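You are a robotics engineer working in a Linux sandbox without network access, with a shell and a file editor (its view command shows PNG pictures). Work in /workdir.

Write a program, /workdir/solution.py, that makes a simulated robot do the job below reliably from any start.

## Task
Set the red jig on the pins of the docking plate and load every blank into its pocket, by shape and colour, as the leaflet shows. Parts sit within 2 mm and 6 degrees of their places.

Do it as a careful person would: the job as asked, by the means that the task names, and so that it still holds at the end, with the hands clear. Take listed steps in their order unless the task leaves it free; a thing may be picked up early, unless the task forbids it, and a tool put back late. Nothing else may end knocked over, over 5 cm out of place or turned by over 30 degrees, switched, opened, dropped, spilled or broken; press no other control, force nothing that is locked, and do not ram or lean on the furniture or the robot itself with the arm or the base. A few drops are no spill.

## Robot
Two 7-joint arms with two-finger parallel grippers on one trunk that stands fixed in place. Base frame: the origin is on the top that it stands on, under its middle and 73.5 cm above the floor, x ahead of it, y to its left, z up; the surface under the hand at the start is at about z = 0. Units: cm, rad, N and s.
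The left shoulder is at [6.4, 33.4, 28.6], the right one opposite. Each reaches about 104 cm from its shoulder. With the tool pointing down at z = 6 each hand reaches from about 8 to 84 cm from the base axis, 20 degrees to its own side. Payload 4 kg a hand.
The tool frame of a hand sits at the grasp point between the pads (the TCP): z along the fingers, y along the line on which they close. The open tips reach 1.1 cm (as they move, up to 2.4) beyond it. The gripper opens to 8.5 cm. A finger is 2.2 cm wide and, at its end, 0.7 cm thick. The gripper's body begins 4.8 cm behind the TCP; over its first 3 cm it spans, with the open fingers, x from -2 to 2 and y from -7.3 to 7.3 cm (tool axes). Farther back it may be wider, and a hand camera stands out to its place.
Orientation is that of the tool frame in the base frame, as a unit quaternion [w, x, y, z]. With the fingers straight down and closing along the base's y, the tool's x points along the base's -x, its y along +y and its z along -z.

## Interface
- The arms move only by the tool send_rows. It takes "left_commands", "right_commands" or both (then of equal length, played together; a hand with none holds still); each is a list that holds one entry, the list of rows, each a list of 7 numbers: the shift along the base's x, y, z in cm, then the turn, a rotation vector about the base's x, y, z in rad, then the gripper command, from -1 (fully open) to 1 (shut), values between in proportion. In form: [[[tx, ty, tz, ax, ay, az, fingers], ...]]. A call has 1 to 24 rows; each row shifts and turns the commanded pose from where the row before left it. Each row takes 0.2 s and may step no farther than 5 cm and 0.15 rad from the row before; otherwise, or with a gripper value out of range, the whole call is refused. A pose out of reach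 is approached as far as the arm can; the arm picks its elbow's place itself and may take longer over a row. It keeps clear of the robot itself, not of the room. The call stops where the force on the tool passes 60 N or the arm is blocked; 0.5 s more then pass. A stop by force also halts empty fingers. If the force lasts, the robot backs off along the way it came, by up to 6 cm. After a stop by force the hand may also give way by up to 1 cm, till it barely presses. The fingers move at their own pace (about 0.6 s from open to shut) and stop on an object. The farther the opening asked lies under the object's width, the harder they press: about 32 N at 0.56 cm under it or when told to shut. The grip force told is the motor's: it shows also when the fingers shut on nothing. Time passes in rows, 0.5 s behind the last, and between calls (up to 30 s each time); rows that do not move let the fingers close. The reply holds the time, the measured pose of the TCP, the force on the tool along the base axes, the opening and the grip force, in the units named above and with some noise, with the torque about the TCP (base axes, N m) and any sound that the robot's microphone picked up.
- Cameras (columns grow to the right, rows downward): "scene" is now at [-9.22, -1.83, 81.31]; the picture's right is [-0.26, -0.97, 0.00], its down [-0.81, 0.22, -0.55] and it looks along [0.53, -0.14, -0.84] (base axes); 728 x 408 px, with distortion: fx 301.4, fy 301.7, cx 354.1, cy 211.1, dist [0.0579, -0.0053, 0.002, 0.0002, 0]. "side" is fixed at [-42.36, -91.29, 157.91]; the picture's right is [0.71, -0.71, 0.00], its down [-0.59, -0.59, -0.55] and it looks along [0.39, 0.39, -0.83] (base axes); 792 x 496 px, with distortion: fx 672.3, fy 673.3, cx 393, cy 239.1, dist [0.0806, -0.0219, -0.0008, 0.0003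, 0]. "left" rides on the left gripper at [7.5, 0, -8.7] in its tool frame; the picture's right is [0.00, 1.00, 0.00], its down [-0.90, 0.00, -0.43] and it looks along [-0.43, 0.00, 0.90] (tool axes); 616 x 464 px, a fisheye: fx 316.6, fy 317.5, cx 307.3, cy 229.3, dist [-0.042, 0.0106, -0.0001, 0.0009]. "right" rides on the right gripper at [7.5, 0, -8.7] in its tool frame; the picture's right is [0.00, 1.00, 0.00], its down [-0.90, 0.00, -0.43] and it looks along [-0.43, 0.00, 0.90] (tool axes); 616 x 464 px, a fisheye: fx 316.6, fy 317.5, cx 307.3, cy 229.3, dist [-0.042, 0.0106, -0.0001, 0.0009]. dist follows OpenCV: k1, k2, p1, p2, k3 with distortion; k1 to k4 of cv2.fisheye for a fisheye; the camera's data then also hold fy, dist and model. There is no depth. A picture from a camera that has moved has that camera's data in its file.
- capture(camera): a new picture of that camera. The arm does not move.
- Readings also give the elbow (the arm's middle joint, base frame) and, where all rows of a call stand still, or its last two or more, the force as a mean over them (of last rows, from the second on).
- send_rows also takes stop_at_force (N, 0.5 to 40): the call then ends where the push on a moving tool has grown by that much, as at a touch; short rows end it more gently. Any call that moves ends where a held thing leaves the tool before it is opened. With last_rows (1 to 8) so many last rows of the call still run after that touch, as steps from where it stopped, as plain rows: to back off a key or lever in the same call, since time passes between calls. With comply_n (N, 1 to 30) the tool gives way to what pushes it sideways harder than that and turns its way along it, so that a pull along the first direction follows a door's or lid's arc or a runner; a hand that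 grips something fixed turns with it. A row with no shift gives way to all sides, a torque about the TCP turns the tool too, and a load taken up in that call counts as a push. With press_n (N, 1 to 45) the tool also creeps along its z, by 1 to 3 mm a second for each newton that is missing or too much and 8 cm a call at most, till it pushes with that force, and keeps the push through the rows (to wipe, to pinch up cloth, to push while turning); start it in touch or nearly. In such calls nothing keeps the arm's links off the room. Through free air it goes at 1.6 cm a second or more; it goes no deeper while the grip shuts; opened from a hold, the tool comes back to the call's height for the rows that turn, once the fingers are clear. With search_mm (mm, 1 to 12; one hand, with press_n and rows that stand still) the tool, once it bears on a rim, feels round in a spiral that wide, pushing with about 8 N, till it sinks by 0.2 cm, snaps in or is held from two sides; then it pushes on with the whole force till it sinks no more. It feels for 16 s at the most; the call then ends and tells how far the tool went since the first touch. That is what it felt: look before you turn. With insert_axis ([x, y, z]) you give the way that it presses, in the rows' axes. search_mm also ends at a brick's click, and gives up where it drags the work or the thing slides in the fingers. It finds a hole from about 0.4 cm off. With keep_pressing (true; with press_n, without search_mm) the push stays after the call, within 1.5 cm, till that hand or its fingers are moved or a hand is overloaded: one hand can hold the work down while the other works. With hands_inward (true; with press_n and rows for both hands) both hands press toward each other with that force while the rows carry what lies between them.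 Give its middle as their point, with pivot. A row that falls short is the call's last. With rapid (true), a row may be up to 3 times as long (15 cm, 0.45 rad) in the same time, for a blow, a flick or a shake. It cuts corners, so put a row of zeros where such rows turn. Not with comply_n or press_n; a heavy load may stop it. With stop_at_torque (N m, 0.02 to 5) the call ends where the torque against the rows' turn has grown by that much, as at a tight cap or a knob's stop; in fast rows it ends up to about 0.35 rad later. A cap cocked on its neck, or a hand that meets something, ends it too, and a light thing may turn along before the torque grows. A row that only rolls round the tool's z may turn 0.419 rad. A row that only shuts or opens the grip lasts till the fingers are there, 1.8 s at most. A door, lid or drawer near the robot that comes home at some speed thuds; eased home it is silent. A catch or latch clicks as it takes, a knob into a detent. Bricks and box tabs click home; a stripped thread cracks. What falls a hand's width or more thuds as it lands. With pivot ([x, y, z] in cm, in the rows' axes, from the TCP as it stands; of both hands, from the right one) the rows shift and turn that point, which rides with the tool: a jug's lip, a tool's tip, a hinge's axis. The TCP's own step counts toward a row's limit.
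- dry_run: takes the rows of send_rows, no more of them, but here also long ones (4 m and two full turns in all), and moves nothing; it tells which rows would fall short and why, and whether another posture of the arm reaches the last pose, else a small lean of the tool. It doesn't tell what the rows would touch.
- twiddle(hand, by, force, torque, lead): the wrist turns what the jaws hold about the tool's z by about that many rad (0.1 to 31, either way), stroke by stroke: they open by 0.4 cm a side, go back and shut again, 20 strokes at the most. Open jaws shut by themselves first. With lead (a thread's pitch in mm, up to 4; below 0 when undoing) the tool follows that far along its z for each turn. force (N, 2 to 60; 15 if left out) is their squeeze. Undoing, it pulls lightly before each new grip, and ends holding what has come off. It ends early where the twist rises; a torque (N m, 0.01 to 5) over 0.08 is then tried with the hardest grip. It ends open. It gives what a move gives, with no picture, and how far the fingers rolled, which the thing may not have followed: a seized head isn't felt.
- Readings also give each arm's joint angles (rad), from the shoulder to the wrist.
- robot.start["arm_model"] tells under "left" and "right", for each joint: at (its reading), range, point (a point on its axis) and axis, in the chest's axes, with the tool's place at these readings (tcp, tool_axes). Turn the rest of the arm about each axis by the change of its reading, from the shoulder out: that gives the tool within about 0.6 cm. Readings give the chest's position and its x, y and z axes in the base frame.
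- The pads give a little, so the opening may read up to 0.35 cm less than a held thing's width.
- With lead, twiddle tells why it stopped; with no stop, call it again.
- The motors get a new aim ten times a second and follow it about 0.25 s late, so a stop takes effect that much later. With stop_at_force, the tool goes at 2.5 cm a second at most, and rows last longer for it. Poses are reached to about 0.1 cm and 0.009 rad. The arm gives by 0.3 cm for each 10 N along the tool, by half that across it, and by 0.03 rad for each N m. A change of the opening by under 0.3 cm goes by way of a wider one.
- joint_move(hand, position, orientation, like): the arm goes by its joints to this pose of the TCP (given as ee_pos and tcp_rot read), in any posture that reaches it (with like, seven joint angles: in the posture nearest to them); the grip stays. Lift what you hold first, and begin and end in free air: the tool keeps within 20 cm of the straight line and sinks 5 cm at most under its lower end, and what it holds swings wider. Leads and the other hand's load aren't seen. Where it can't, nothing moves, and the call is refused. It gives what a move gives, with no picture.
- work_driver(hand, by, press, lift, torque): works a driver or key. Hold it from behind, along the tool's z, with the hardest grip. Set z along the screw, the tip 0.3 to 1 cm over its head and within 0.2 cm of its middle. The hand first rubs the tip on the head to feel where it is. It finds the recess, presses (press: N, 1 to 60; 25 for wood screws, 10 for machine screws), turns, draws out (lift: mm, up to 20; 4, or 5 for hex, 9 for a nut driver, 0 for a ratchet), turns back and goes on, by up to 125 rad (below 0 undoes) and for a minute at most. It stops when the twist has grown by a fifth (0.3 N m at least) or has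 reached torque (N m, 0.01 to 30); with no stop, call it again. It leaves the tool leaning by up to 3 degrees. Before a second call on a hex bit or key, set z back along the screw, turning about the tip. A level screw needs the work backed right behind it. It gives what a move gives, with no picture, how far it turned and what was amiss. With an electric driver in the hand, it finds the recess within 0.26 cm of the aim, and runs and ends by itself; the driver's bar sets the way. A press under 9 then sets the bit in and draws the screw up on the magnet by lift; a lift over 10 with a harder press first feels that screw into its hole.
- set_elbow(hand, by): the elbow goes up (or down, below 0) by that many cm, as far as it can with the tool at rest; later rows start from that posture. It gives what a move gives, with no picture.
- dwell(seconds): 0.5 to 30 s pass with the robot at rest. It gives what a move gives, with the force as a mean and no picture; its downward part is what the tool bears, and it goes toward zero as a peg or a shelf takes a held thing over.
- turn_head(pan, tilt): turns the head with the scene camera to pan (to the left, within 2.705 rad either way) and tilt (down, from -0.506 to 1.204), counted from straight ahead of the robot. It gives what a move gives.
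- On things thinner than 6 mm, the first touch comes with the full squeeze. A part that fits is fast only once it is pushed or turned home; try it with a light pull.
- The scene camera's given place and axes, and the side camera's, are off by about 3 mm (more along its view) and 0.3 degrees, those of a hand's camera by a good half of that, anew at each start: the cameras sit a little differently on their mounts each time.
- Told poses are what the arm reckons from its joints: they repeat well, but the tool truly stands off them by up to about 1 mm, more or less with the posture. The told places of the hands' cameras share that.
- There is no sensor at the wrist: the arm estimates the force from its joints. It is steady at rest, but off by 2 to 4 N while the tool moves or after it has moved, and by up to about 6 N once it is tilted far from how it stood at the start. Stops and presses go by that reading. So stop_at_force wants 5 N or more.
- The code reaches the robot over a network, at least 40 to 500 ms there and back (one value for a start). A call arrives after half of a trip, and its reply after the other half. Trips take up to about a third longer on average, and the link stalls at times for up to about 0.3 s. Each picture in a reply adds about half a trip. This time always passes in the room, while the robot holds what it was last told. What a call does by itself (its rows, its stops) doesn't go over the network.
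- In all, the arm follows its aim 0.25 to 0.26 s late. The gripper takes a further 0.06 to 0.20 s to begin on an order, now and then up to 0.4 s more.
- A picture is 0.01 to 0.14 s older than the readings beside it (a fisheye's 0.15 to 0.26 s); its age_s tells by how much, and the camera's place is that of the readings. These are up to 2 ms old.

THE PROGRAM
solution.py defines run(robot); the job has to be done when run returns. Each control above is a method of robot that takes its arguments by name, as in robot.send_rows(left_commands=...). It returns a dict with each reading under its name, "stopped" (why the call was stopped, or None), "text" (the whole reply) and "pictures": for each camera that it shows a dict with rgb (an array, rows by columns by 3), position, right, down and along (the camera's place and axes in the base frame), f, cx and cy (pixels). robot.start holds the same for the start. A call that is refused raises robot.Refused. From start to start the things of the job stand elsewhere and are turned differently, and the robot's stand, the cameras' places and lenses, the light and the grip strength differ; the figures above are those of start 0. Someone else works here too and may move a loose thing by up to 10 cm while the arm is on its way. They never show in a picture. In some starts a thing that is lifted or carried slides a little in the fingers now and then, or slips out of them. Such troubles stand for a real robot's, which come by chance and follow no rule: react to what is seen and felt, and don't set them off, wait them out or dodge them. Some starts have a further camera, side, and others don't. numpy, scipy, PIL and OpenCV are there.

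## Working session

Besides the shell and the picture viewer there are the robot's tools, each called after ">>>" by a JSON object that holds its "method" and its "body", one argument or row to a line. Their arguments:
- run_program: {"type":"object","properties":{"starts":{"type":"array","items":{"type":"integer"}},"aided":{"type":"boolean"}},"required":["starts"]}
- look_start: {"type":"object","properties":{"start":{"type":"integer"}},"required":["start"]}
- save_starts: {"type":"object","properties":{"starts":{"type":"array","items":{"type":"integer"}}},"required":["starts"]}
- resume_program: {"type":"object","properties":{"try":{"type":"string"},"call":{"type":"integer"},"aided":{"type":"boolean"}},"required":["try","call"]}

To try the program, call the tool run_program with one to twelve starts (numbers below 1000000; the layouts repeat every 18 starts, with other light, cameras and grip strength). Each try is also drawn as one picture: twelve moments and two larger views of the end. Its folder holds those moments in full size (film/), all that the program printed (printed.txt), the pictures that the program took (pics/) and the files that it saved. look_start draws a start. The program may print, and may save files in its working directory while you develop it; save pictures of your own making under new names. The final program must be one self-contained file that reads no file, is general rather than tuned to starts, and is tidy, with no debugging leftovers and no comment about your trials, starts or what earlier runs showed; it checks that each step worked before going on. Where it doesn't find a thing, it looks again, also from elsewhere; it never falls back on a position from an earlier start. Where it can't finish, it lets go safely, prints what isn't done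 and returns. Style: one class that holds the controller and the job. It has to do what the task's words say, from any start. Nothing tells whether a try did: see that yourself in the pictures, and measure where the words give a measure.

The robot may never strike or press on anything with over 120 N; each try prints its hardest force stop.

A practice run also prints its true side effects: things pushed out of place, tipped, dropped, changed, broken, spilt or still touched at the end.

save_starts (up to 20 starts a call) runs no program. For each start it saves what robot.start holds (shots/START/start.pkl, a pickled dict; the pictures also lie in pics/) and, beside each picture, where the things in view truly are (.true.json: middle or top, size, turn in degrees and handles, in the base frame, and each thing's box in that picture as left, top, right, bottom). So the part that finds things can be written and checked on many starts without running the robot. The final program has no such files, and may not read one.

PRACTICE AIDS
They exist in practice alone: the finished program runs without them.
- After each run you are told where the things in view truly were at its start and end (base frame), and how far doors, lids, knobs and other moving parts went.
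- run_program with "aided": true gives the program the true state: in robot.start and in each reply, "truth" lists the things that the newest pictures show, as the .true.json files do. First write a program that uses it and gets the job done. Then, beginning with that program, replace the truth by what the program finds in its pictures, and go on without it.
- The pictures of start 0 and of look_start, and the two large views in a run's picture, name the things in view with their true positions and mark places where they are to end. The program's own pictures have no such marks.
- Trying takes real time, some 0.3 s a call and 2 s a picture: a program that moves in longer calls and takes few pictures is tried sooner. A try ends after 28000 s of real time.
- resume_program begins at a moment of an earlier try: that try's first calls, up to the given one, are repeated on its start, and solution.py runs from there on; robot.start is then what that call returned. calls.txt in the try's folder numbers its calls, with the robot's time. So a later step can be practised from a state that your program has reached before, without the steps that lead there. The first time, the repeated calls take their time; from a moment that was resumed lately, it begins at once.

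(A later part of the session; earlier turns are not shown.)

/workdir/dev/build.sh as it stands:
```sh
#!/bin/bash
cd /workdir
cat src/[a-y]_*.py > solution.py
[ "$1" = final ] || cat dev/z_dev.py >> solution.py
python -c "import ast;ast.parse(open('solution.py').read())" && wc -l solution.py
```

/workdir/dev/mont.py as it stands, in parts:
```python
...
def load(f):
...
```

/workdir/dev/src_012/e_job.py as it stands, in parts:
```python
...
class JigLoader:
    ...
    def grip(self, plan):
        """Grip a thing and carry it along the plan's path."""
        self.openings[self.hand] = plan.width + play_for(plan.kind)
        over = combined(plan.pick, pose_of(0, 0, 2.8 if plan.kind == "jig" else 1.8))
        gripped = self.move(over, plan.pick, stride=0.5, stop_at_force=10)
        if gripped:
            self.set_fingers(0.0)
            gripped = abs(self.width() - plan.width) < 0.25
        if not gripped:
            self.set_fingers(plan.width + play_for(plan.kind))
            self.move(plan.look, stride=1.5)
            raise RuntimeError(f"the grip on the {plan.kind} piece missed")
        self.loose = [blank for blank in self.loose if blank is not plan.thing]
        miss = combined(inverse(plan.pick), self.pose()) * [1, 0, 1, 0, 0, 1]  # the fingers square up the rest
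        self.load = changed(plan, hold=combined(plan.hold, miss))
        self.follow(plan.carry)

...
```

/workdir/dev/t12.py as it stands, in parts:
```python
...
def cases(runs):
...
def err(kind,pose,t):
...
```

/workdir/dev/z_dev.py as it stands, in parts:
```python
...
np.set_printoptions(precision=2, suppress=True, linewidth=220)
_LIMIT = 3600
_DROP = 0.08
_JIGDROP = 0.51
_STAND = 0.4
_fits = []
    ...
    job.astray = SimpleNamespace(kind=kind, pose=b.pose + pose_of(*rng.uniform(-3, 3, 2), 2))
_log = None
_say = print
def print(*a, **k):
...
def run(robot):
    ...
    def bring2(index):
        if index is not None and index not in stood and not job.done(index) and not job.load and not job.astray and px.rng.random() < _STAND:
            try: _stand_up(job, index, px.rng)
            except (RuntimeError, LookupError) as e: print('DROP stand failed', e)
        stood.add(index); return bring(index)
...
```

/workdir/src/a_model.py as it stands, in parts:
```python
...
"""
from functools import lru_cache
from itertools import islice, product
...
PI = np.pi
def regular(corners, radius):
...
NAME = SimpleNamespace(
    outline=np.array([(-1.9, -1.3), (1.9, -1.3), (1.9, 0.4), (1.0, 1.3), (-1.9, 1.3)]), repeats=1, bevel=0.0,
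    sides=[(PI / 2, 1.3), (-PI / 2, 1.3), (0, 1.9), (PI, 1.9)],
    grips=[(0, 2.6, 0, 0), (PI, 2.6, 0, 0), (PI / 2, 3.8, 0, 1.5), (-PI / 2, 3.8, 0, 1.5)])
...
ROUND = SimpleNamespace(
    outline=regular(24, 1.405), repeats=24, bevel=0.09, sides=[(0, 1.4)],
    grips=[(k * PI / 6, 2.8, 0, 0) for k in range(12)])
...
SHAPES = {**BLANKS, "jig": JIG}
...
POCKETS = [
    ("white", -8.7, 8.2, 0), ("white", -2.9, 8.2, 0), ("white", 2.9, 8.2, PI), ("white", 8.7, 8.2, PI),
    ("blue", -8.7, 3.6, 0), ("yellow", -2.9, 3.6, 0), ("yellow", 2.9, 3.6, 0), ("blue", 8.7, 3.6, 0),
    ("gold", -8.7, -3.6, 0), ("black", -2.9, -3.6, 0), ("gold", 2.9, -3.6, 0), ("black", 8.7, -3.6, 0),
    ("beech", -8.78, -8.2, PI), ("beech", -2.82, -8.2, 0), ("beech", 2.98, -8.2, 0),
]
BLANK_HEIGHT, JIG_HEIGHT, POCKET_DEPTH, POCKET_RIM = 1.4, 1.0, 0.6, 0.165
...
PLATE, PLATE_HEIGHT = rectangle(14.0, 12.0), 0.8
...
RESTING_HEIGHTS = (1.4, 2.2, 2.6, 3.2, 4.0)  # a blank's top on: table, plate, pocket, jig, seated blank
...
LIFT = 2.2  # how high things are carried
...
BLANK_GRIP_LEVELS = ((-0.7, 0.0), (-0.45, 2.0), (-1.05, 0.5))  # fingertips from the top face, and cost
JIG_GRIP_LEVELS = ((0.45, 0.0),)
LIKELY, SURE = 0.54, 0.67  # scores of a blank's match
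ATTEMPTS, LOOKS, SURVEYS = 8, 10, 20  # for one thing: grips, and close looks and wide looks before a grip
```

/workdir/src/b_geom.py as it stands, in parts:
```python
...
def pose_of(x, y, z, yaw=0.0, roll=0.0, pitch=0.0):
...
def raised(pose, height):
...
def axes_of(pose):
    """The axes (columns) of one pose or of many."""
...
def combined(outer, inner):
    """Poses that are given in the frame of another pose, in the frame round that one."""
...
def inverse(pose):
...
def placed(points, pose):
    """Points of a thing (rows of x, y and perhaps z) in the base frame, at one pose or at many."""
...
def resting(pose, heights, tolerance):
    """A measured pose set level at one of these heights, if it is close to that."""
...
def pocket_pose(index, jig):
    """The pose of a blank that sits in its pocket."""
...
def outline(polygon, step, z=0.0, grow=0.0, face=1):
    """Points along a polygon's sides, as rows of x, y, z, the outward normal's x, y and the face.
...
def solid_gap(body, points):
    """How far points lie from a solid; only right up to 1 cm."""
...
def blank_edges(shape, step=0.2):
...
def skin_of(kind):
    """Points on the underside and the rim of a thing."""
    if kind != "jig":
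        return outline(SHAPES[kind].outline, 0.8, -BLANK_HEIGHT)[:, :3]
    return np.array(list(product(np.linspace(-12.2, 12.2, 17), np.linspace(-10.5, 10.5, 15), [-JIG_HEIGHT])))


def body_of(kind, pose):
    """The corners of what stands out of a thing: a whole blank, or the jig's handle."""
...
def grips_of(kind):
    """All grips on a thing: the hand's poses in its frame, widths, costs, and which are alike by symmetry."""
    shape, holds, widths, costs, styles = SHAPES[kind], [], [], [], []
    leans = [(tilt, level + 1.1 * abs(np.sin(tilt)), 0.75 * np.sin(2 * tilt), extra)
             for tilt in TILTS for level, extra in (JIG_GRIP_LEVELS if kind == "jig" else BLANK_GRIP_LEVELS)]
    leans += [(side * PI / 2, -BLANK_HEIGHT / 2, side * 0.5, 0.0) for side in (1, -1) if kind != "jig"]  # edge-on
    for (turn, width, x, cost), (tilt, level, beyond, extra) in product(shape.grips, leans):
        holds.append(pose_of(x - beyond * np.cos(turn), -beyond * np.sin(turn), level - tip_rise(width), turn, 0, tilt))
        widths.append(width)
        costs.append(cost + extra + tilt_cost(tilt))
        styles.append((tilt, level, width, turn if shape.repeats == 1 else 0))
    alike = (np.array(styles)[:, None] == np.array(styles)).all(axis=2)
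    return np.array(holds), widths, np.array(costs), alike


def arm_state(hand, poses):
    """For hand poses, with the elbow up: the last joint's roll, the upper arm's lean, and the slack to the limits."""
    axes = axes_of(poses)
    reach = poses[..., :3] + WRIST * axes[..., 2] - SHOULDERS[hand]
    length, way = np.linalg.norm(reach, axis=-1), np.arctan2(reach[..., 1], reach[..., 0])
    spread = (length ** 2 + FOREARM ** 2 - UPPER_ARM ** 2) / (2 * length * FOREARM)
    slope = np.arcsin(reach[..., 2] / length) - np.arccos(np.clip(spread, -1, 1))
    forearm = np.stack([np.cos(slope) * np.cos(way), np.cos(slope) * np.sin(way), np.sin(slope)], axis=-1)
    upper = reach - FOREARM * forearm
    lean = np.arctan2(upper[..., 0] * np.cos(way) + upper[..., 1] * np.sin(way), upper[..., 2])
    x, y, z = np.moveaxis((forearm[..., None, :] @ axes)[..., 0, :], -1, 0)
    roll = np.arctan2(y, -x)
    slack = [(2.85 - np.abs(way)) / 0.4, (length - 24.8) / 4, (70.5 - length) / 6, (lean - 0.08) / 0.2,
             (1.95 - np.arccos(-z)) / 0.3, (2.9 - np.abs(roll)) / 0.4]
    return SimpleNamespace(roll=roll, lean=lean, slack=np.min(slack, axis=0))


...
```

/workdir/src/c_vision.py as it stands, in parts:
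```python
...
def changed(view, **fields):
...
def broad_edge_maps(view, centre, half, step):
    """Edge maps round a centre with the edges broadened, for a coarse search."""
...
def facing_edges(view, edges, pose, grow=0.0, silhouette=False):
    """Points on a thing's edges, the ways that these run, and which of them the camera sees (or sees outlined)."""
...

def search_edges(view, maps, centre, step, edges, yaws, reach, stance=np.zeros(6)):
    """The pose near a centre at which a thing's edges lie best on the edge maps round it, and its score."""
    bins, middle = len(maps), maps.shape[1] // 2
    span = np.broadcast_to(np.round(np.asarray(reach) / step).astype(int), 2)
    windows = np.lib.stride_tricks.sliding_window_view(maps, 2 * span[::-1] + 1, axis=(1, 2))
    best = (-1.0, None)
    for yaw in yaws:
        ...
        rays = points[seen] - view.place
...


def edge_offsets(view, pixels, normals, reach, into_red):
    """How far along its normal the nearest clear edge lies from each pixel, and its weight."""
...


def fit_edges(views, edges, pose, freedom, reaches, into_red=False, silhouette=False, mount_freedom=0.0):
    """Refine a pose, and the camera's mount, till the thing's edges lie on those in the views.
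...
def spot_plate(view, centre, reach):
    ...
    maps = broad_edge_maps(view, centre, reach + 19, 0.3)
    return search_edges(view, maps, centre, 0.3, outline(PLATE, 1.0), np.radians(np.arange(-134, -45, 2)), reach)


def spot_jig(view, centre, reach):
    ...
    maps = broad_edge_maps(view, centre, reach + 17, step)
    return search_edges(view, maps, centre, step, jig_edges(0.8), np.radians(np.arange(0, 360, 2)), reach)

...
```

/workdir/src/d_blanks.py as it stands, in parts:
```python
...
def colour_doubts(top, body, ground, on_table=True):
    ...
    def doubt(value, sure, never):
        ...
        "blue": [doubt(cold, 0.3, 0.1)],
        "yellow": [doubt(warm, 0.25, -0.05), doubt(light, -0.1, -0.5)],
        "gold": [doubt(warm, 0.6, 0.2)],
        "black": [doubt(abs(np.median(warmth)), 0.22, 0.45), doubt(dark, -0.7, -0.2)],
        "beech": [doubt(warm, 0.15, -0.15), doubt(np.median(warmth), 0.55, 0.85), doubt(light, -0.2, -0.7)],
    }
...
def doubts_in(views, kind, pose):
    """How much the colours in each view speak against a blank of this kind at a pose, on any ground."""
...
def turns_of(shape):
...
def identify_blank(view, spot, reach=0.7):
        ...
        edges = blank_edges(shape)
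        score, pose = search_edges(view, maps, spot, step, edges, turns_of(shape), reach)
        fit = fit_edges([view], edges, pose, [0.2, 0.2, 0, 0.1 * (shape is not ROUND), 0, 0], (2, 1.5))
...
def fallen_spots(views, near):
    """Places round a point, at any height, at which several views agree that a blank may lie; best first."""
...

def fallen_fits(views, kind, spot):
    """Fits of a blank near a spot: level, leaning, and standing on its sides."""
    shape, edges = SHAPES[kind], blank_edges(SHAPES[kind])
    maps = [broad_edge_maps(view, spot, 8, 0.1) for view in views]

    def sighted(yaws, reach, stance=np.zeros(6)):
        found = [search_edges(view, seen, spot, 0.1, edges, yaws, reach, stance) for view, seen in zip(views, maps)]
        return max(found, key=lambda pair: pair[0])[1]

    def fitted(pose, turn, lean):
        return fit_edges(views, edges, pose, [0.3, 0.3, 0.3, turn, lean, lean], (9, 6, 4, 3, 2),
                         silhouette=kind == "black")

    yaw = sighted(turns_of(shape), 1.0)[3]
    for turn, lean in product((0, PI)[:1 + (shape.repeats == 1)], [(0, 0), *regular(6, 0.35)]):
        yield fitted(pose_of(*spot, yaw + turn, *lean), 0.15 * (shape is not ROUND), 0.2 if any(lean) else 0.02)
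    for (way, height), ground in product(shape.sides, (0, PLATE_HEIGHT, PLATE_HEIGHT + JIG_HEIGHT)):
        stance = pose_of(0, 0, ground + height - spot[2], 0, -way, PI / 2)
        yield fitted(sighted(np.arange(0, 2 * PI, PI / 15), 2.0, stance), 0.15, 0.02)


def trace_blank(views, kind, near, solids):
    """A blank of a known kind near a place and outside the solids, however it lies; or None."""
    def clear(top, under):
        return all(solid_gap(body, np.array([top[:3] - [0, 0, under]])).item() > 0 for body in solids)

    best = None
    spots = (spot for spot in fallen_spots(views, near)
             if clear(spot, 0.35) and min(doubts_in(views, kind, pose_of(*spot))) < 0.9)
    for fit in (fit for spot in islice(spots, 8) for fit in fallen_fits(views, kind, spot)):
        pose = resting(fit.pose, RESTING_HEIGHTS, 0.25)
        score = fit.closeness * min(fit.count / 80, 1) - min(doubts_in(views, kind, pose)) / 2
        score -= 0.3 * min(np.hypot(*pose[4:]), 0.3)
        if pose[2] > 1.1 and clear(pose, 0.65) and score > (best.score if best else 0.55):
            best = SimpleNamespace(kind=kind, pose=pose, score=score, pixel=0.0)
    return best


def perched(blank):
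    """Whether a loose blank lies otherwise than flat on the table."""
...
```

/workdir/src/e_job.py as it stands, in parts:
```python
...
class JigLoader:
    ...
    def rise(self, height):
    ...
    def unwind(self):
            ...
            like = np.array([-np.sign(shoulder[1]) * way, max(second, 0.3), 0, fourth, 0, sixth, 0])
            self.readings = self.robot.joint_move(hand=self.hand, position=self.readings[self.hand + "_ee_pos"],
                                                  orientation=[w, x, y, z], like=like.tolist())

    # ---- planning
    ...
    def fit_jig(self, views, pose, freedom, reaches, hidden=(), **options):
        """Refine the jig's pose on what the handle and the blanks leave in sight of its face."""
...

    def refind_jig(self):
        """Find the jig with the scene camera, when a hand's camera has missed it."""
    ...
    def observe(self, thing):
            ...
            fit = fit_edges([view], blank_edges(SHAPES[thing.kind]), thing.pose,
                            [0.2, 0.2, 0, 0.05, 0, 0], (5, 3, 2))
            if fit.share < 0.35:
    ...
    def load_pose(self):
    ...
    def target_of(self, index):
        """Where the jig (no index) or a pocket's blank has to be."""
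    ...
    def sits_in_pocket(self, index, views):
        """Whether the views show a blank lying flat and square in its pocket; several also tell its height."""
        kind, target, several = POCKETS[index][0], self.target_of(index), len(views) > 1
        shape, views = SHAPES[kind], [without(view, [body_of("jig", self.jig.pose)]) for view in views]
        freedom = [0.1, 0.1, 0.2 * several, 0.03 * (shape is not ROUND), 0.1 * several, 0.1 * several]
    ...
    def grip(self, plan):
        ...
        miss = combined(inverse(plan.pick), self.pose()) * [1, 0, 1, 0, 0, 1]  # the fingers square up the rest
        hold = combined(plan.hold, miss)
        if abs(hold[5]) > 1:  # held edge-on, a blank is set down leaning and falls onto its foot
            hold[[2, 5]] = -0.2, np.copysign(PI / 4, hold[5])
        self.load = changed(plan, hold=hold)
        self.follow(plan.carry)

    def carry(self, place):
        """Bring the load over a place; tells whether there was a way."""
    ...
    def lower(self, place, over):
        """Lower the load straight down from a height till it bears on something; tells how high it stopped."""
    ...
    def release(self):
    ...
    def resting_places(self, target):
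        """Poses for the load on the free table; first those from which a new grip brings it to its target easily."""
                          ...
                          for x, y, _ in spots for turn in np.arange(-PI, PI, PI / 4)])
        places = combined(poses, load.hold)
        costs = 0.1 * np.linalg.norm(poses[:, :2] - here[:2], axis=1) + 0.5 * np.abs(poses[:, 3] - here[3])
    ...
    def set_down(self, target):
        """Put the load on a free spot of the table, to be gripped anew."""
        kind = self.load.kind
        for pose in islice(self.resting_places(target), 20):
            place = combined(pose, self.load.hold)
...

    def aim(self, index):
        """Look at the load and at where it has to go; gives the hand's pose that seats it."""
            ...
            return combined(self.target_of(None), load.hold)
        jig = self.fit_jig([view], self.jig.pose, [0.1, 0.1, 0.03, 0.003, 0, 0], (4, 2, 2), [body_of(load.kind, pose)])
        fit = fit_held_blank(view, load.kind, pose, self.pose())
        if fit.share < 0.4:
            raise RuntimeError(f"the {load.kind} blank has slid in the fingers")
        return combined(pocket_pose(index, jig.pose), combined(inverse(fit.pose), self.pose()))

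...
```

View /workdir/dev/s1.png

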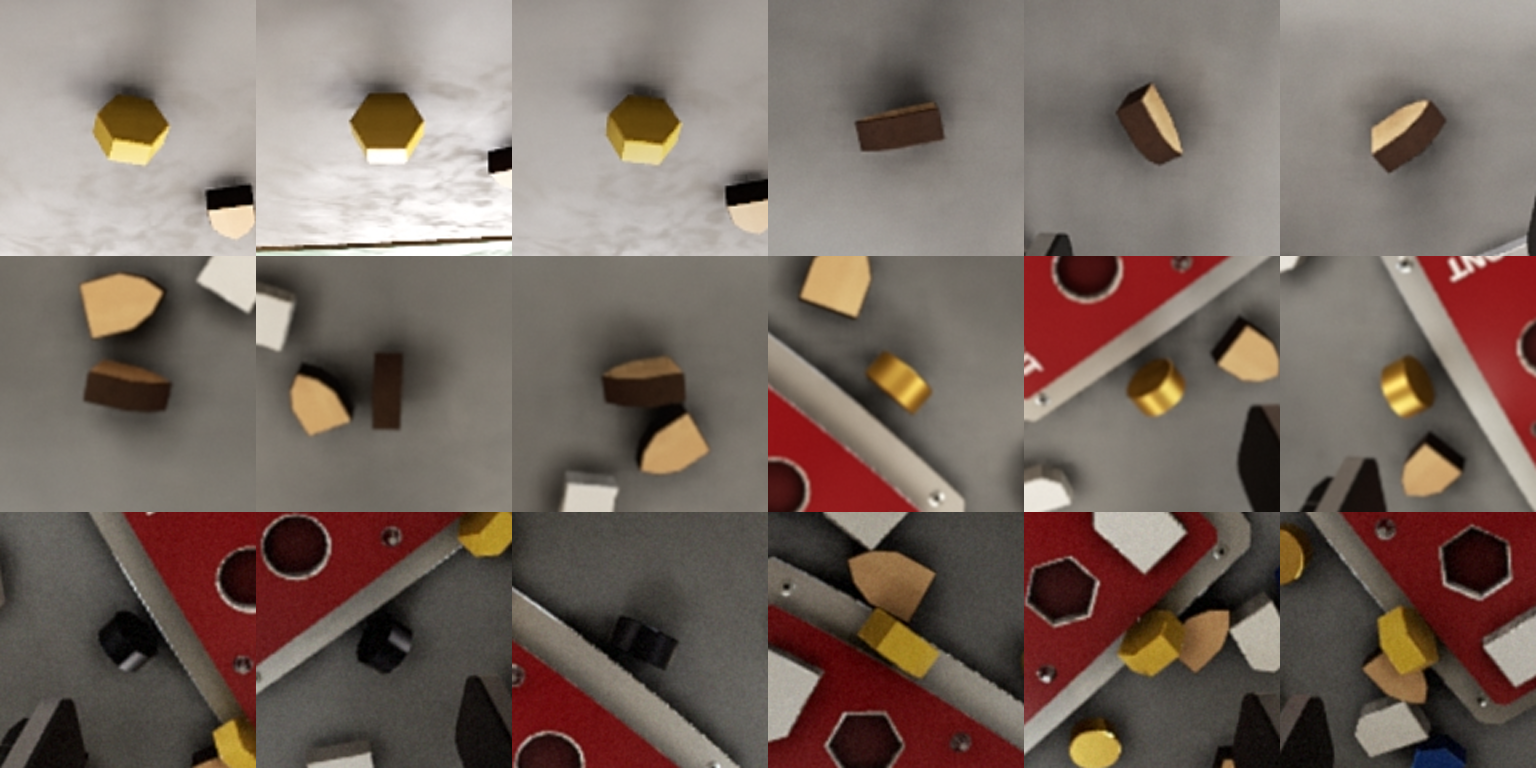

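```bash
cd /workdir; cp -r src dev/src_013; python - <<'E'
def sub(p,*pairs):
    s=open(p).read()
    for a,b in pairs:
        assert s.count(a)==1,(p,a,s.count(a)); s=s.replace(a,b)
    open(p,'w').write(s)
sub('src/b_geom.py',
('''    leans += [(side * PI / 2, -BLANK_HEIGHT / 2, side * 0.5, 0.0) for side in (1, -1) if kind != "jig"]  # edge-on
''','''    leans += [(side * tilt, level, side * 0.5, 0.0) for side in (1, -1) for tilt, level in RIGHTING_GRIPS]
'''),
('''def arm_state(''','''def lowering_hold(hold):
    """The hold to set a thing down by. Held edge-on, it then falls onto its foot; upside down, it ends on its side."""
    return hold if abs(hold[5]) < 1 else pose_of(*hold[:2], -0.2, hold[3], 0, np.copysign(PI / 4, hold[5]))


def arm_state('''),
('''    """Points on the underside and the rim of a thing."""
    if kind != "jig":
        return outline(SHAPES[kind].outline, 0.8, -BLANK_HEIGHT)[:, :3]
''','''    """Points on the rims of a blank, or on the underside of the jig."""
    if kind != "jig":
        return blank_edges(SHAPES[kind], 0.6)[:, :3]
'''))
sub('src/a_model.py',
('''JIG_GRIP_LEVELS = ((0.45, 0.0),)
''','''JIG_GRIP_LEVELS = ((0.45, 0.0),)
RIGHTING_GRIPS = ((PI / 2, -0.7), (3 * PI / 4, -1.15))  # tilt and level, for a blank on its side or upside down
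'''))
s=open('src/c_vision.py').read()
old=s[s.index('def search_edges'):s.index('def edge_offsets')]
new='''def shift_scores(view, maps, centre, step, edges, pose, span):
    """How well a thing's edges lie on the edge maps round a centre, for each shift by up to so many cells."""
    windows = np.lib.stride_tricks.sliding_window_view(maps, 2 * span[::-1] + 1, axis=(1, 2))
    points, runs, seen = facing_edges(view, edges, pose)
    rays = points[seen] - view.place
    flat = view.place + rays * (centre[2] - view.place[2]) / rays[:, 2:]
    runs = runs[seen] - rays * runs[seen, 2:] / rays[:, 2:]
    cells = np.round((flat - centre[:3])[:, :2] / step).astype(int) + maps.shape[1] // 2 - span
    cells = np.clip(cells, 0, np.array(windows.shape[2:0:-1]) - 1)
    ways = np.round(np.arctan2(runs[:, 0], -runs[:, 1]) * len(maps) / PI).astype(int) % len(maps)
    return windows[ways, cells[:, 1], cells[:, 0]].mean(axis=0)


def search_edges(sights, centre, step, edges, yaws, reach, stance=0.0):
    """The best score, and its pose, of a thing near a centre in pairs of a view and its edge maps."""
    span = np.broadcast_to(np.round(np.asarray(reach) / step).astype(int), 2)
    best = (-1.0, None)
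    for yaw in yaws:
        pose = pose_of(*centre[:3], yaw) + stance
        scores = np.mean([shift_scores(view, maps, centre, step, edges, pose, span) for view, maps in sights], axis=0)
        row, column = np.unravel_index(scores.argmax(), scores.shape)
        if scores[row, column] > best[0]:
            best = (float(scores[row, column]), pose + pose_of(*(np.array([column, row]) - span) * step, 0))
    return best


'''
sub('src/c_vision.py',(old,new),
('search_edges(view, maps, centre, 0.3, outline(PLATE, 1.0), np.radians(np.arange(-134, -45, 2)), reach)','search_edges([(view, maps)], centre, 0.3, outline(PLATE, 1.0), np.radians(np.arange(-134, -45, 2)), reach)'),
('search_edges(view, maps, centre, step, jig_edges','search_edges([(view, maps)], centre, step, jig_edges'))
s=open('src/d_blanks.py').read()
old=s[s.index('def fallen_fits'):s.index('def perched')]
new='''def fallen_fits(views, kind, spot):
    """Fits of a blank near a spot: level, leaning, standing on its sides, and upside down where that matters."""
    shape, edges = SHAPES[kind], blank_edges(SHAPES[kind])
    sights = [(view, broad_edge_maps(view, spot, 8, 0.1)) for view in views]

    def fitted(pose, turn, lean):
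        return fit_edges(views, edges, pose, [0.3, 0.3, 0.3, turn, lean, lean], (9, 6, 4, 3, 2),
                         silhouette=kind == "black")

    found = [search_edges([sight], spot, 0.1, edges, turns_of(shape), 1.0) for sight in sights]
    for turn in max(found, key=lambda pair: pair[0])[1][3] + np.array((0, PI) if shape.repeats == 1 else (0,)):
        for lean in [(0, 0), *regular(6, 0.35)]:
            yield fitted(pose_of(*spot, turn, *lean), 0.15 * (shape is not ROUND), 0.2 if any(lean) else 0.02)
        if shape is NAME:
            yield fitted(raised(pose_of(*spot, turn, 0, PI), -BLANK_HEIGHT), 0.15, 0.02)
    for (way, height), ground in product(shape.sides, (0, PLATE_HEIGHT, PLATE_HEIGHT + JIG_HEIGHT)):
        stance = pose_of(0, 0, ground + height - spot[2], 0, -way, PI / 2)
        yield fitted(search_edges(sights, spot, 0.1, edges, np.arange(0, 2 * PI, PI / 15), 2.0, stance)[1], 0.15, 0.02)


def trace_blank(views, kind, near, solids):
    """A blank of a known kind near a place and outside the solids, however it lies; or None."""
    def clear(pose, under):
        return all(solid_gap(body, placed([(0, 0, -under)], pose)).item() > 0 for body in solids)

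    best = None
    spots = (spot for spot in fallen_spots(views, near)
             if clear(pose_of(*spot), 0.35) and min(doubts_in(views, kind, pose_of(*spot))) < 0.9)
    for fit in (fit for spot in islice(spots, 10) for fit in fallen_fits(views, kind, spot)):
        pose = resting(fit.pose, RESTING_HEIGHTS, 0.25)
        score = fit.closeness * min(fit.count / 80, 1) - min(doubts_in(views, kind, pose)) / 2
        score -= 0.3 * min(np.hypot(*pose[4:]), 0.3)
        if score > (best.score if best else 0.52) and clear(pose, 0.65) and body_of(kind, pose)[:, 2].min() > -0.4:
            best = SimpleNamespace(kind=kind, pose=pose, score=score, pixel=0.0)
    return best


'''
sub('src/d_blanks.py',(old,new),
('search_edges(view, maps, spot, step, edges, turns_of(shape), reach)','search_edges([(view, maps)], spot, step, edges, turns_of(shape), reach)'),
('doubt(light, -0.1, -0.5)]','doubt(light, -0.1, -0.5) * on_table]'),
('doubt(light, -0.2, -0.7)]','doubt(light, -0.2, -0.7) * on_table]'))
s=open('src/e_job.py').read()
sub('src/e_job.py',
('''            self.readings = self.robot.joint_move(hand=self.hand, position=self.readings[self.hand + "_ee_pos"],
                                                  orientation=[w, x, y, z], like=like.tolist())
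''','''            with suppress(self.robot.Refused):
                self.readings = self.robot.joint_move(hand=self.hand, position=self.readings[self.hand + "_ee_pos"],
                                                      orientation=[w, x, y, z], like=like.tolist())
'''),
('''        hold = combined(plan.hold, miss)
        if abs(hold[5]) > 1:  # held edge-on, a blank is set down leaning and falls onto its foot
            hold[[2, 5]] = -0.2, np.copysign(PI / 4, hold[5])
        self.load = changed(plan, hold=hold)
''','''        self.load = changed(plan, hold=combined(plan.hold, miss))
'''),
('places = combined(poses, load.hold)','places = combined(poses, lowering_hold(load.hold))'),
(s[s.index('        kind = self.load.kind\n        for pose in islice(self.resting'):s.index('    def aim(')],
'''        kind, hold = self.load.kind, self.load.hold
        for pose in islice(self.resting_places(target), 20):
            place = combined(pose, lowering_hold(hold))
            if self.carry(place):
                if self.lower(raised(place, -0.5), 1.5) < 1.5 or kind == "jig":
                    thing = SimpleNamespace(kind=kind, pose=self.load_pose(), pixel=0.0, score=SURE)
                    if abs(hold[5]) > 2:  # now on its side, where a look hardly tells its top from its foot
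                        self.loose.append(thing)
                    else:
                        self.astray = thing
                    return self.release()
                self.rise(LIFT)
        raise RuntimeError(f"there is no free spot for the {kind} piece")

'''),
('''        jig = self.fit_jig([view], self.jig.pose, [0.1, 0.1, 0.03, 0.003, 0, 0], (4, 2, 2), [body_of(load.kind, pose)])
''','''        jig = self.docked_jig([view], [body_of(load.kind, pose)])
'''),
('pocket_pose(index, jig.pose), combined(inverse(fit.pose)','pocket_pose(index, jig), combined(inverse(fit.pose)'),
('''    def refind_jig(self):''','''    def docked_jig(self, views, hidden=()):
        """The docked jig's pose by these views, as an arm's reckoning differs a little from place to place."""
        return self.fit_jig(views, self.jig.pose, [0.2, 0.2, 0.03, 0.003, 0, 0], (7, 4, 2, 2), hidden).pose

    def refind_jig(self):'''),
('''        kind, target, several = POCKETS[index][0], self.target_of(index), len(views) > 1
''','''        kind, several = POCKETS[index][0], len(views) > 1
        target = pocket_pose(index, self.docked_jig(views, [body_of(kind, self.target_of(index))]))
'''),
('''                            [0.2, 0.2, 0, 0.05, 0, 0], (5, 3, 2))''','''                            [0.15, 0.15, 0.15, 0.05, 0, 0], (7, 4, 2))'''))
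sub('src/a_model.py',('from functools import','from contextlib import suppress\nfrom functools import'))
E
grep -n "search_edges" src/*.py dev/*.py | cut -c1-120; awk 'length>120{print FILENAME": "FNR}' src/*.py
cat > dev/t19.py <<'E'
# trace on cases where the thing is within reach of the views
from t12 import *
for run,n,kind,near,views,known,t,c in cases(sys.argv[1:]):
    if np.abs(np.array(t['centre'][:2])-near[:2]).max()>14: continue
    t0=time.time(); b=trace_blank(views,kind,near,known)
    print(run,n,kind,'|',b and ('%.2f'%b.score,err(kind,b.pose,t)),t['tilt'],'%.0fs'%(time.time()-t0),flush=True)
E
(python dev/t19.py 013_start10 013_start11 013_start14 > dev/a.out 2>&1 &); timeout 570 python dev/t19.py 013_start13 013_start15 > dev/b.out 2>&1; cat dev/a.out dev/b.out
```

```text
src/c_vision.py:124:def search_edges(sights, centre, step, edges, yaws, reach, stance=0.0):
src/c_vision.py:203:    return search_edges([(view, maps)], centre, 0.3, outline(PLATE, 1.0), np.radians(np.arange(-134,
src/c_vision.py:210:    return search_edges([(view, maps)], centre, step, jig_edges(0.8), np.radians(np.arange(0, 360, 2
src/d_blanks.py:95:        score, pose = search_edges([(view, maps)], spot, step, edges, turns_of(shape), reach)
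src/d_blanks.py:121:    found = [search_edges([sight], spot, 0.1, edges, turns_of(shape), 1.0) for sight in sights]
src/d_blanks.py:129:        yield fitted(search_edges(sights, spot, 0.1, edges, np.arange(0, 2 * PI, PI / 15), 2.0, stan
dev/t4.py:9:        score, pose = search_edges(view, maps, spot, step, edges, turns_of(shape), reach)
013_start10 69 white | ('0.74', '[ 0.06 -0.   -0.01] yaw 90 tilt 90/90') 90 11s
013_start10 344 white | ('0.80', '[ 0.03 -0.03 -0.02] yaw -180 tilt 180/180') 180 11s
013_start10 508 white | ('0.75', '[0.06 0.08 0.  ] yaw -0 tilt 0/180') 180 10s
013_start10 559 blue | ('0.58', '[-0.05  0.06 -0.  ] yaw -30 tilt 90/90') 90 1s
013_start10 606 yellow | ('0.57', '[ 0.08 -0.01 -0.06] yaw 29 tilt 90/90') 90 3s
013_start10 656 gold | ('0.65', '[0.03 0.07 0.01] yaw -0 tilt 89/90') 90 2s
013_start10 704 black | ('0.65', '[0.08 0.01 0.02] yaw -1 tilt 90/90') 90 3s
013_start10 725 black | ('0.84', '[4.67 2.18 0.7 ] yaw -1 tilt 0/90') 90 3s
013_start11 80 white | ('0.70', '[-0.1  -0.32  0.13] yaw -89 tilt 90/90') 90 11s
/workdir/dev/t12.py:20: RuntimeWarning: invalid value encountered in arccos
  return f"{np.array(t['centre'])-c} yaw {np.degrees(wrap(np.radians(t['yaw'])-pose[3],2*PI/SHAPES[kind].repeats)):.0f} tilt {np.degrees(np.arccos(axes_of(pose)[2,2])):.0f}/{t['tilt']}"
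013_start11 127 white | ('0.93', '[-0.08 -0.27  0.  ] yaw 0 tilt nan/0') 0 11s
013_start11 205 yellow | ('0.59', '[-0.09 -0.06 -0.03] yaw -30 tilt 90/90') 90 4s
013_start11 241 yellow | ('0.88', '[-0.04 -0.38  0.  ] yaw -0 tilt 0/180') 180 4s
013_start11 294 blue | ('0.64', '[-0.14 -0.25  0.13] yaw 30 tilt 90/90') 90 2s
013_start11 345 gold | ('0.58', '[ 0.   -0.31  0.11] yaw 0 tilt 90/90') 90 3s
013_start11 422 black | ('0.79', '[-0.12 -0.12 -0.01] yaw 1 tilt 90/90') 90 4s
013_start11 476 beech | ('0.72', '[-0.1  -0.28  0.19] yaw -90 tilt 90/90') 90 9s
013_start11 731 white | ('0.89', '[-0.09 -0.14 -0.  ] yaw 0 tilt 0/0') 0 12s
013_start11 742 white | ('0.90', '[-0.14 -0.16 -0.  ] yaw -0 tilt 0/0') 0 12s
013_start11 753 white | ('0.92', '[-0.11 -0.14 -0.  ] yaw -0 tilt 0/0') 0 12s
013_start11 764 yellow | ('0.87', '[-0.11 -0.16 -0.  ] yaw -0 tilt 0/180') 180 4s
013_start11 775 yellow | ('0.85', '[-0.1  -0.14 -0.  ] yaw -0 tilt 0/0') 0 4s
013_start11 786 gold | ('0.88', '[-0.09 -0.13 -0.  ] yaw -6 tilt 0/0') 0 3s
013_start11 797 black | ('0.74', '[-0.07 -0.05 -0.04] yaw -6 tilt 9/0') 0 2s
013_start13 78 white | ('0.64', '[-0.01  0.06  0.09] yaw 90 tilt 90/90') 90 11s
013_start13 116 white | ('0.64', '[0.01 0.13 0.1 ] yaw 89 tilt 90/90') 90 11s
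013_start13 150 white | ('0.77', '[-0.07  0.12  0.02] yaw -180 tilt 179/180') 180 10s
013_start13 472 white | ('0.67', '[-0.    0.09  0.  ] yaw 0 tilt 0/180') 180 9s
013_start13 492 white | ('0.79', '[-0.07  0.11  0.06] yaw 0 tilt 7/7') 7 11s
013_start13 535 blue | ('0.65', '[-0.06  0.1   0.02] yaw 29 tilt 90/90') 90 1s
013_start13 610 blue | ('0.62', '[-0.03  0.03  0.06] yaw 30 tilt 90/90') 90 1s
013_start13 659 gold | ('0.69', '[-0.04  0.06  0.01] yaw 0 tilt 89/90') 90 4s
013_start13 915 beech | ('0.76', '[-0.08  0.07  0.1 ] yaw 90 tilt 90/90') 90 10s
013_start13 964 beech | ('0.82', '[-5.18 -2.02  0.61] yaw 110 tilt 90/90') 90 8s
013_start13 1226 white | ('0.67', '[-0.01  0.05  0.  ] yaw -0 tilt 0/180') 180 11s
013_start15 90 white | ('0.70', '[-0.13 -0.07  0.01] yaw -91 tilt 90/90') 90 11s
013_start15 160 white | ('0.71', '[-0.1  -0.02 -0.02] yaw 90 tilt 90/90') 90 13s
013_start15 224 white | ('0.79', '[-0.07 -0.03 -0.02] yaw 90 tilt 90/90') 90 11s
013_start15 279 blue | ('0.71', '[-0.06 -0.06  0.01] yaw 30 tilt 90/90') 90 1s
013_start15 362 yellow | ('0.77', '[-0.04  0.12  0.1 ] yaw 29 tilt 90/90') 90 4s
013_start15 646 beech | ('0.79', '[-0.06 -0.08  0.09] yaw -0 tilt 90/90') 90 9s
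013_start15 696 beech | ('0.81', '[-0.03 -0.07  0.07] yaw -90 tilt 90/90') 90 7s
```

```bash
cd /workdir; cat > dev/t20.py <<'E'
from t12 import *
for run,n,kind,near,views,known,t,c in cases(sys.argv[1:]):
    if kind!='white' or 30<t['tilt']<150 or np.abs(np.array(t['centre'][:2])-near[:2]).max()>14: continue
    S=fallen_spots(views,near)
    d=[np.linalg.norm(s[:2]-t['centre'][:2]) for s in S]; i=int(np.argmin(d))
    F=list(fallen_fits(views,kind,S[i]))[:16]
    up=max((f for k,f in enumerate(F) if k%8!=7),key=lambda f:f.closeness)
    print(run,n,t['tilt'],'spot',S[i]-t['centre'],'up %.2f'%up.closeness,' '.join('| %.2f %d d%.2f %s'%(f.closeness,f.count,min(doubts_in(views,kind,f.pose)),err(kind,f.pose,t)) for f in (F[7],F[15])),flush=True)
E
python dev/t20.py 013_start10 013_start13 2>/dev/null; cat dev/a.out | tail -n +27
```

```text
013_start10 344 180 spot [-0.07  0.12  0.9 ] up 0.74 | 0.89 152 d0.00 [ 0.03 -0.03 -0.02] yaw -180 tilt 180/180 | 0.73 135 d0.00 [ 0.02 -0.03 -0.02] yaw 0 tilt 180/180
013_start10 508 180 spot [-0.01  0.08  1.1 ] up 0.75 | 0.57 116 d0.00 [0.08 0.08 0.03] yaw -0 tilt 179/180 | 0.70 143 d0.00 [0.08 0.08 0.03] yaw 180 tilt 179/180
013_start13 150 180 spot [ 0.13 -0.14  0.9 ] up 0.68 | 0.67 143 d0.00 [-0.07  0.12  0.03] yaw 0 tilt 179/180 | 0.86 182 d0.00 [-0.07  0.12  0.02] yaw -180 tilt 179/180
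013_start13 472 180 spot [-0.05 -0.22  0.7 ] up 0.67 | 0.48 110 d0.00 [-0.02  0.1   0.08] yaw 0 tilt 179/180 | 0.62 138 d0.00 [-0.03  0.09  0.07] yaw -180 tilt 179/180
013_start13 492 7 spot [ 0.23 -0.25  1.1 ] up 0.83 | 0.51 126 d0.00 [0.01 0.21 0.11] yaw -0 tilt 177/7 | 0.51 116 d0.00 [-0.03  0.14  0.1 ] yaw -179 tilt 178/7
013_start13 1226 180 spot [ 0.11 -0.07  0.9 ] up 0.67 | 0.56 108 d0.00 [-0.01  0.05  0.07] yaw -0 tilt 180/180 | 0.73 139 d0.00 [-0.01  0.04  0.07] yaw 180 tilt 179/180
013_start11 820 black | ('0.75', '[-0.13 -0.09 -0.  ] yaw -5 tilt 0/0') 0 3s
013_start11 832 beech | ('0.91', '[-0.03 -0.15 -0.  ] yaw -0 tilt 0/0') 0 10s
```

```bash
cd /workdir; cat > dev/sub.py <<'E'
def sub(p,*pairs):
    s=open(p).read()
    for a,b in pairs:
        assert s.count(a)==1,(p,a,s.count(a)); s=s.replace(a,b)
    open(p,'w').write(s)
E
python - <<'E'
import sys; sys.path.insert(0,'dev'); from sub import sub
sub('src/d_blanks.py',
('''    def fitted(pose, turn, lean):
        return fit_edges(views, edges, pose, [0.3, 0.3, 0.3, turn, lean, lean], (9, 6, 4, 3, 2),
                         silhouette=kind == "black")
''','''    def fitted(pose, turn, lean, mirror=1):
        return fit_edges(views, edges * [mirror, 1, 1, mirror, 1, 1], pose, [0.3, 0.3, 0.3, turn, lean, lean],
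                         (9, 6, 4, 3, 2), silhouette=kind == "black")
'''),
('''            yield fitted(raised(pose_of(*spot, turn, 0, PI), -BLANK_HEIGHT), 0.15, 0.02)
''','''            fit = fitted(pose_of(*spot, turn), 0.15, 0.02, mirror=-1)
            yield changed(fit, pose=combined(fit.pose, pose_of(0, 0, -BLANK_HEIGHT, 0, 0, PI)))
'''),
('0.3 * min(np.hypot(*pose[4:]), 0.3)','0.3 * min(np.hypot(*axes_of(pose)[:2, 2]), 0.3)'))
E
sed -i 's/np.arccos(axes_of(pose)\[2,2\])/np.arccos(np.clip(axes_of(pose)[2,2],-1,1))/' dev/t12.py
(python dev/t20.py 013_start10 013_start13 012_start4 012_start8 010_start1 010_start2 010_start3 2>/dev/null > dev/a.out &) ; timeout 500 python dev/t19.py 009_start9 009_start5 010_start1 010_start2 010_start3 010_start9 010_start12 010_start17 012_start4 012_start7 012_start8 ; cat dev/a.out
```

```text
009_start9 213 yellow | ('0.90', '[-0.14 -0.05  0.  ] yaw -0 tilt 0/0') 0 5s
009_start9 435 black | ('0.92', '[-0.1 -0.1  0. ] yaw -6 tilt 0/0') 0 4s
009_start5 267 beech | ('0.91', '[ 0.05  0.01 -0.  ] yaw 0 tilt 0/0') 0 8s
010_start1 111 white | ('0.79', '[ 0.21 -0.04  0.03] yaw 0 tilt 7/7') 7 10s
010_start1 224 yellow | ('0.71', '[ 0.16 -0.01  0.  ] yaw 0 tilt 0/0') 0 4s
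010_start1 406 beech | ('0.89', '[0.18 0.03 0.  ] yaw -0 tilt 0/0') 0 8s
010_start1 439 beech | ('0.84', '[0.16 0.04 0.  ] yaw 1 tilt 0/0') 0 8s
010_start1 472 beech | ('0.84', '[ 0.15 -0.02  0.  ] yaw -0 tilt 0/0') 0 8s
010_start2 87 white | ('0.87', '[0.13 0.14 0.  ] yaw -0 tilt 0/0') 0 11s
010_start2 159 blue | ('0.80', '[0.15 0.15 0.  ] yaw 0 tilt 0/180') 180 2s
010_start2 204 yellow | ('0.86', '[0.09 0.17 0.  ] yaw -0 tilt 0/0') 0 4s
010_start2 249 gold | ('0.85', '[0.06 0.12 0.  ] yaw 5 tilt 0/0') 0 4s
010_start2 323 beech | ('0.92', '[ 0.09  0.16 -0.  ] yaw -0 tilt 0/0') 0 9s
010_start2 343 beech | ('0.93', '[0.04 0.14 0.  ] yaw 0 tilt 0/0') 0 9s
010_start3 110 white | ('0.83', '[-0.06  0.14  0.  ] yaw -0 tilt 0/0') 0 11s
010_start3 142 blue | ('0.88', '[-0.07  0.08  0.  ] yaw -1 tilt 0/180') 180 2s
010_start3 211 gold | ('0.78', '[-0.04  0.07  0.  ] yaw 4 tilt 0/0') 0 3s
010_start3 283 beech | ('0.91', '[-0.11  0.13  0.  ] yaw 0 tilt 0/0') 0 9s
010_start9 70 white | ('0.89', '[-0.1  -0.11  0.  ] yaw -0 tilt 0/0') 0 11s
010_start9 118 white | ('0.82', '[-0.04 -0.13  0.  ] yaw 0 tilt 0/0') 0 11s
010_start9 138 white | ('0.77', '[-0.   -0.09  0.  ] yaw -0 tilt 0/0') 0 11s
010_start9 176 white | ('0.87', '[-0.1  -0.06 -0.  ] yaw -0 tilt 0/0') 0 10s
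010_start9 396 beech | ('0.92', '[-0.08 -0.08 -0.  ] yaw 0 tilt 0/0') 0 8s
010_start9 431 beech | ('0.91', '[-0.09 -0.07  0.  ] yaw 0 tilt 0/0') 0 8s
010_start9 454 beech | ('0.83', '[-0.03 -0.09 -0.02] yaw -0 tilt 23/23') 23 8s
010_start9 492 beech | ('0.63', '[ 0.04 -0.02 -0.06] yaw 0 tilt 22/23') 23 8s
010_start12 102 white | ('0.87', '[0.24 0.09 0.  ] yaw -0 tilt 0/0') 0 9s
010_start12 192 yellow | ('0.80', '[ 0.16  0.03 -0.  ] yaw 1 tilt 0/0') 0 3s
010_start12 247 black | ('0.72', '[0.25 0.05 0.  ] yaw -3 tilt 0/0') 0 2s
010_start12 279 gold | ('0.72', '[0.18 0.08 0.09] yaw -2 tilt 21/23') 23 3s
010_start12 299 black | ('0.88', '[0.19 0.   0.  ] yaw -4 tilt 0/0') 0 3s
010_start12 318 black | ('0.86', '[ 0.24 -0.03  0.  ] yaw 7 tilt 0/0') 0 3s
010_start17 139 white | ('0.79', '[ 0.03 -0.18  0.06] yaw 0 tilt 13/14') 14 9s
010_start17 208 blue | ('0.73', '[ 0.   -0.13  0.02] yaw -1 tilt 16/18') 18 1s
010_start17 278 gold | ('0.83', '[-0.01 -0.17  0.  ] yaw -7 tilt 0/0') 0 3s
012_start4 217 gold | ('0.77', '[-0.1   0.03  0.  ] yaw -3 tilt 0/0') 0 3s
012_start4 274 beech | ('0.89', '[-0.1   0.04  0.  ] yaw 0 tilt 0/0') 0 7s
012_start4 294 beech | ('0.90', '[-0.2   0.03  0.  ] yaw 0 tilt 0/0') 0 7s
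012_start4 315 beech | ('0.86', '[-0.12  0.09 -0.  ] yaw 1 tilt 0/0') 0 7s
012_start7 167 yellow | ('0.83', '[0.03 0.23 0.  ] yaw -1 tilt 0/180') 180 3s
012_start7 187 yellow | ('0.93', '[ 0.09  0.17 -0.  ] yaw -0 tilt 0/180') 180 3s
012_start7 206 yellow | ('0.88', '[0.05 0.13 0.  ] yaw -0 tilt 0/180') 180 3s
012_start7 444 black | ('0.86', '[0.07 0.1  0.  ] yaw -7 tilt 0/0') 0 3s
012_start8 78 white | ('0.65', '[ 0.24 -0.14 -0.06] yaw 91 tilt 90/90') 90 9s
012_start8 364 black | ('0.86', '[ 0.2  -0.14  0.  ] yaw -6 tilt 0/0') 0 3s
012_start8 395 gold | ('0.76', '[ 0.2  -0.09  0.  ] yaw 7 tilt 0/0') 0 2s
012_start8 438 beech | ('0.75', '[ 0.22 -0.1   0.01] yaw -2 tilt 17/18') 18 6s
012_start8 488 beech | ('0.84', '[ 0.19 -0.12  0.  ] yaw -0 tilt 0/0') 0 6s
013_start10 344 180 spot [-0.07  0.12  0.9 ] up 0.74 | 0.89 193 d0.00 [ 0.03 -0.03 -0.01] yaw -180 tilt 180/180 | 0.73 164 d0.00 [ 0.03 -0.03 -0.01] yaw 0 tilt 180/180
013_start10 508 180 spot [-0.01  0.08  1.1 ] up 0.75 | 0.73 172 d0.00 [0.06 0.08 0.06] yaw -0 tilt 180/180 | 0.89 205 d0.00 [0.06 0.08 0.05] yaw 180 tilt 180/180
013_start13 150 180 spot [ 0.13 -0.14  0.9 ] up 0.68 | 0.63 159 d0.00 [-0.06  0.13  0.08] yaw 0 tilt 179/180 | 0.84 208 d0.00 [-0.07  0.12  0.06] yaw -180 tilt 180/180
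013_start13 472 180 spot [-0.05 -0.22  0.7 ] up 0.67 | 0.66 162 d0.00 [-0.01  0.08  0.16] yaw 0 tilt 179/180 | 0.82 197 d0.00 [-0.01  0.09  0.16] yaw -180 tilt 179/180
013_start13 492 7 spot [ 0.23 -0.25  1.1 ] up 0.83 | 0.58 163 d0.00 [-0.07  0.11  0.03] yaw 1 tilt 177/7 | 0.58 157 d0.00 [-0.07  0.11  0.05] yaw -180 tilt 178/7
013_start13 1226 180 spot [ 0.11 -0.07  0.9 ] up 0.67 | 0.65 152 d0.00 [-0.01  0.04  0.1 ] yaw -0 tilt 180/180 | 0.83 190 d0.00 [-0.01  0.04  0.1 ] yaw 180 tilt 179/180
010_start1 111 7 spot [-0.29 -0.19  0.7 ] up 0.83 | 0.52 145 d0.00 [ 0.22 -0.    0.09] yaw 1 tilt 178/7 | 0.60 153 d0.00 [0.2  0.   0.17] yaw -179 tilt 178/7
010_start2 87 0 spot [-0.2   0.02  0.7 ] up 0.87 | 0.72 166 d0.00 [0.13 0.12 0.11] yaw -0 tilt 180/0 | 0.71 163 d0.00 [0.14 0.14 0.12] yaw 180 tilt 180/0
010_start3 110 0 spot [-0.   -0.07  0.7 ] up 0.83 | 0.63 159 d0.00 [-0.06  0.13  0.16] yaw -0 tilt 179/0 | 0.64 158 d0.00 [-0.05  0.13  0.15] yaw 180 tilt 179/0
013_start14 232 gold | ('0.77', '[-0.07  0.22  0.  ] yaw -2 tilt 0/0') 0 5s
```

```bash
cd /workdir; python - <<'E'
import sys; sys.path.insert(0,'dev'); from sub import sub
sub('dev/z_dev.py',("_log = None\n",'''_trace = trace_blank
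_wrong = [1]
def trace_blank(views, kind, near, solids):
    b = _trace(views, kind, near, solids)
    if _STAND and b and kind == 'white' and _wrong and abs(axes_of(b.pose)[2, 2]) < 0.3:
        _wrong.pop(); c = placed([(0, 0, -1.4)], b.pose)[0]; b.pose = pose_of(*c, b.pose[3] + PI, *b.pose[4:]); print('DROP reversed')
    return b
_log = None
'''),("px.rng.random() < _STAND:","px.rng.random() < _STAND * (3 if index == 0 else 1):"),("_STAND = 0.4","_STAND = 0.34"),("_JIGDROP = 0.51","_JIGDROP = 0.2"),("_LIMIT = 3600","_LIMIT = 2400"))
E
dev/build.sh; python dev/mock.py 0 0 3 | cut -c1-200
```

```text
1596 solution.py
Not done: pocket 15 lacks its beech blank.
Traceback (most recent call last):
  File "/workdir/dev/mock.py", line 75, in <module>
    for n in map(int,sys.argv[3:]): trial(n,moves,seed)
                                    ~~~~~^^^^^^^^^^^^^^
  File "/workdir/dev/mock.py", line 70, in trial
    J.run()
    ~~~~~^^
  File "core", line 1461, in run
  File "core", line 1413, in bring
  File "core", line 1248, in find_astray
  File "core", line 409, in without
AttributeError: 'numpy.ndarray' object has no attribute 'free'
```

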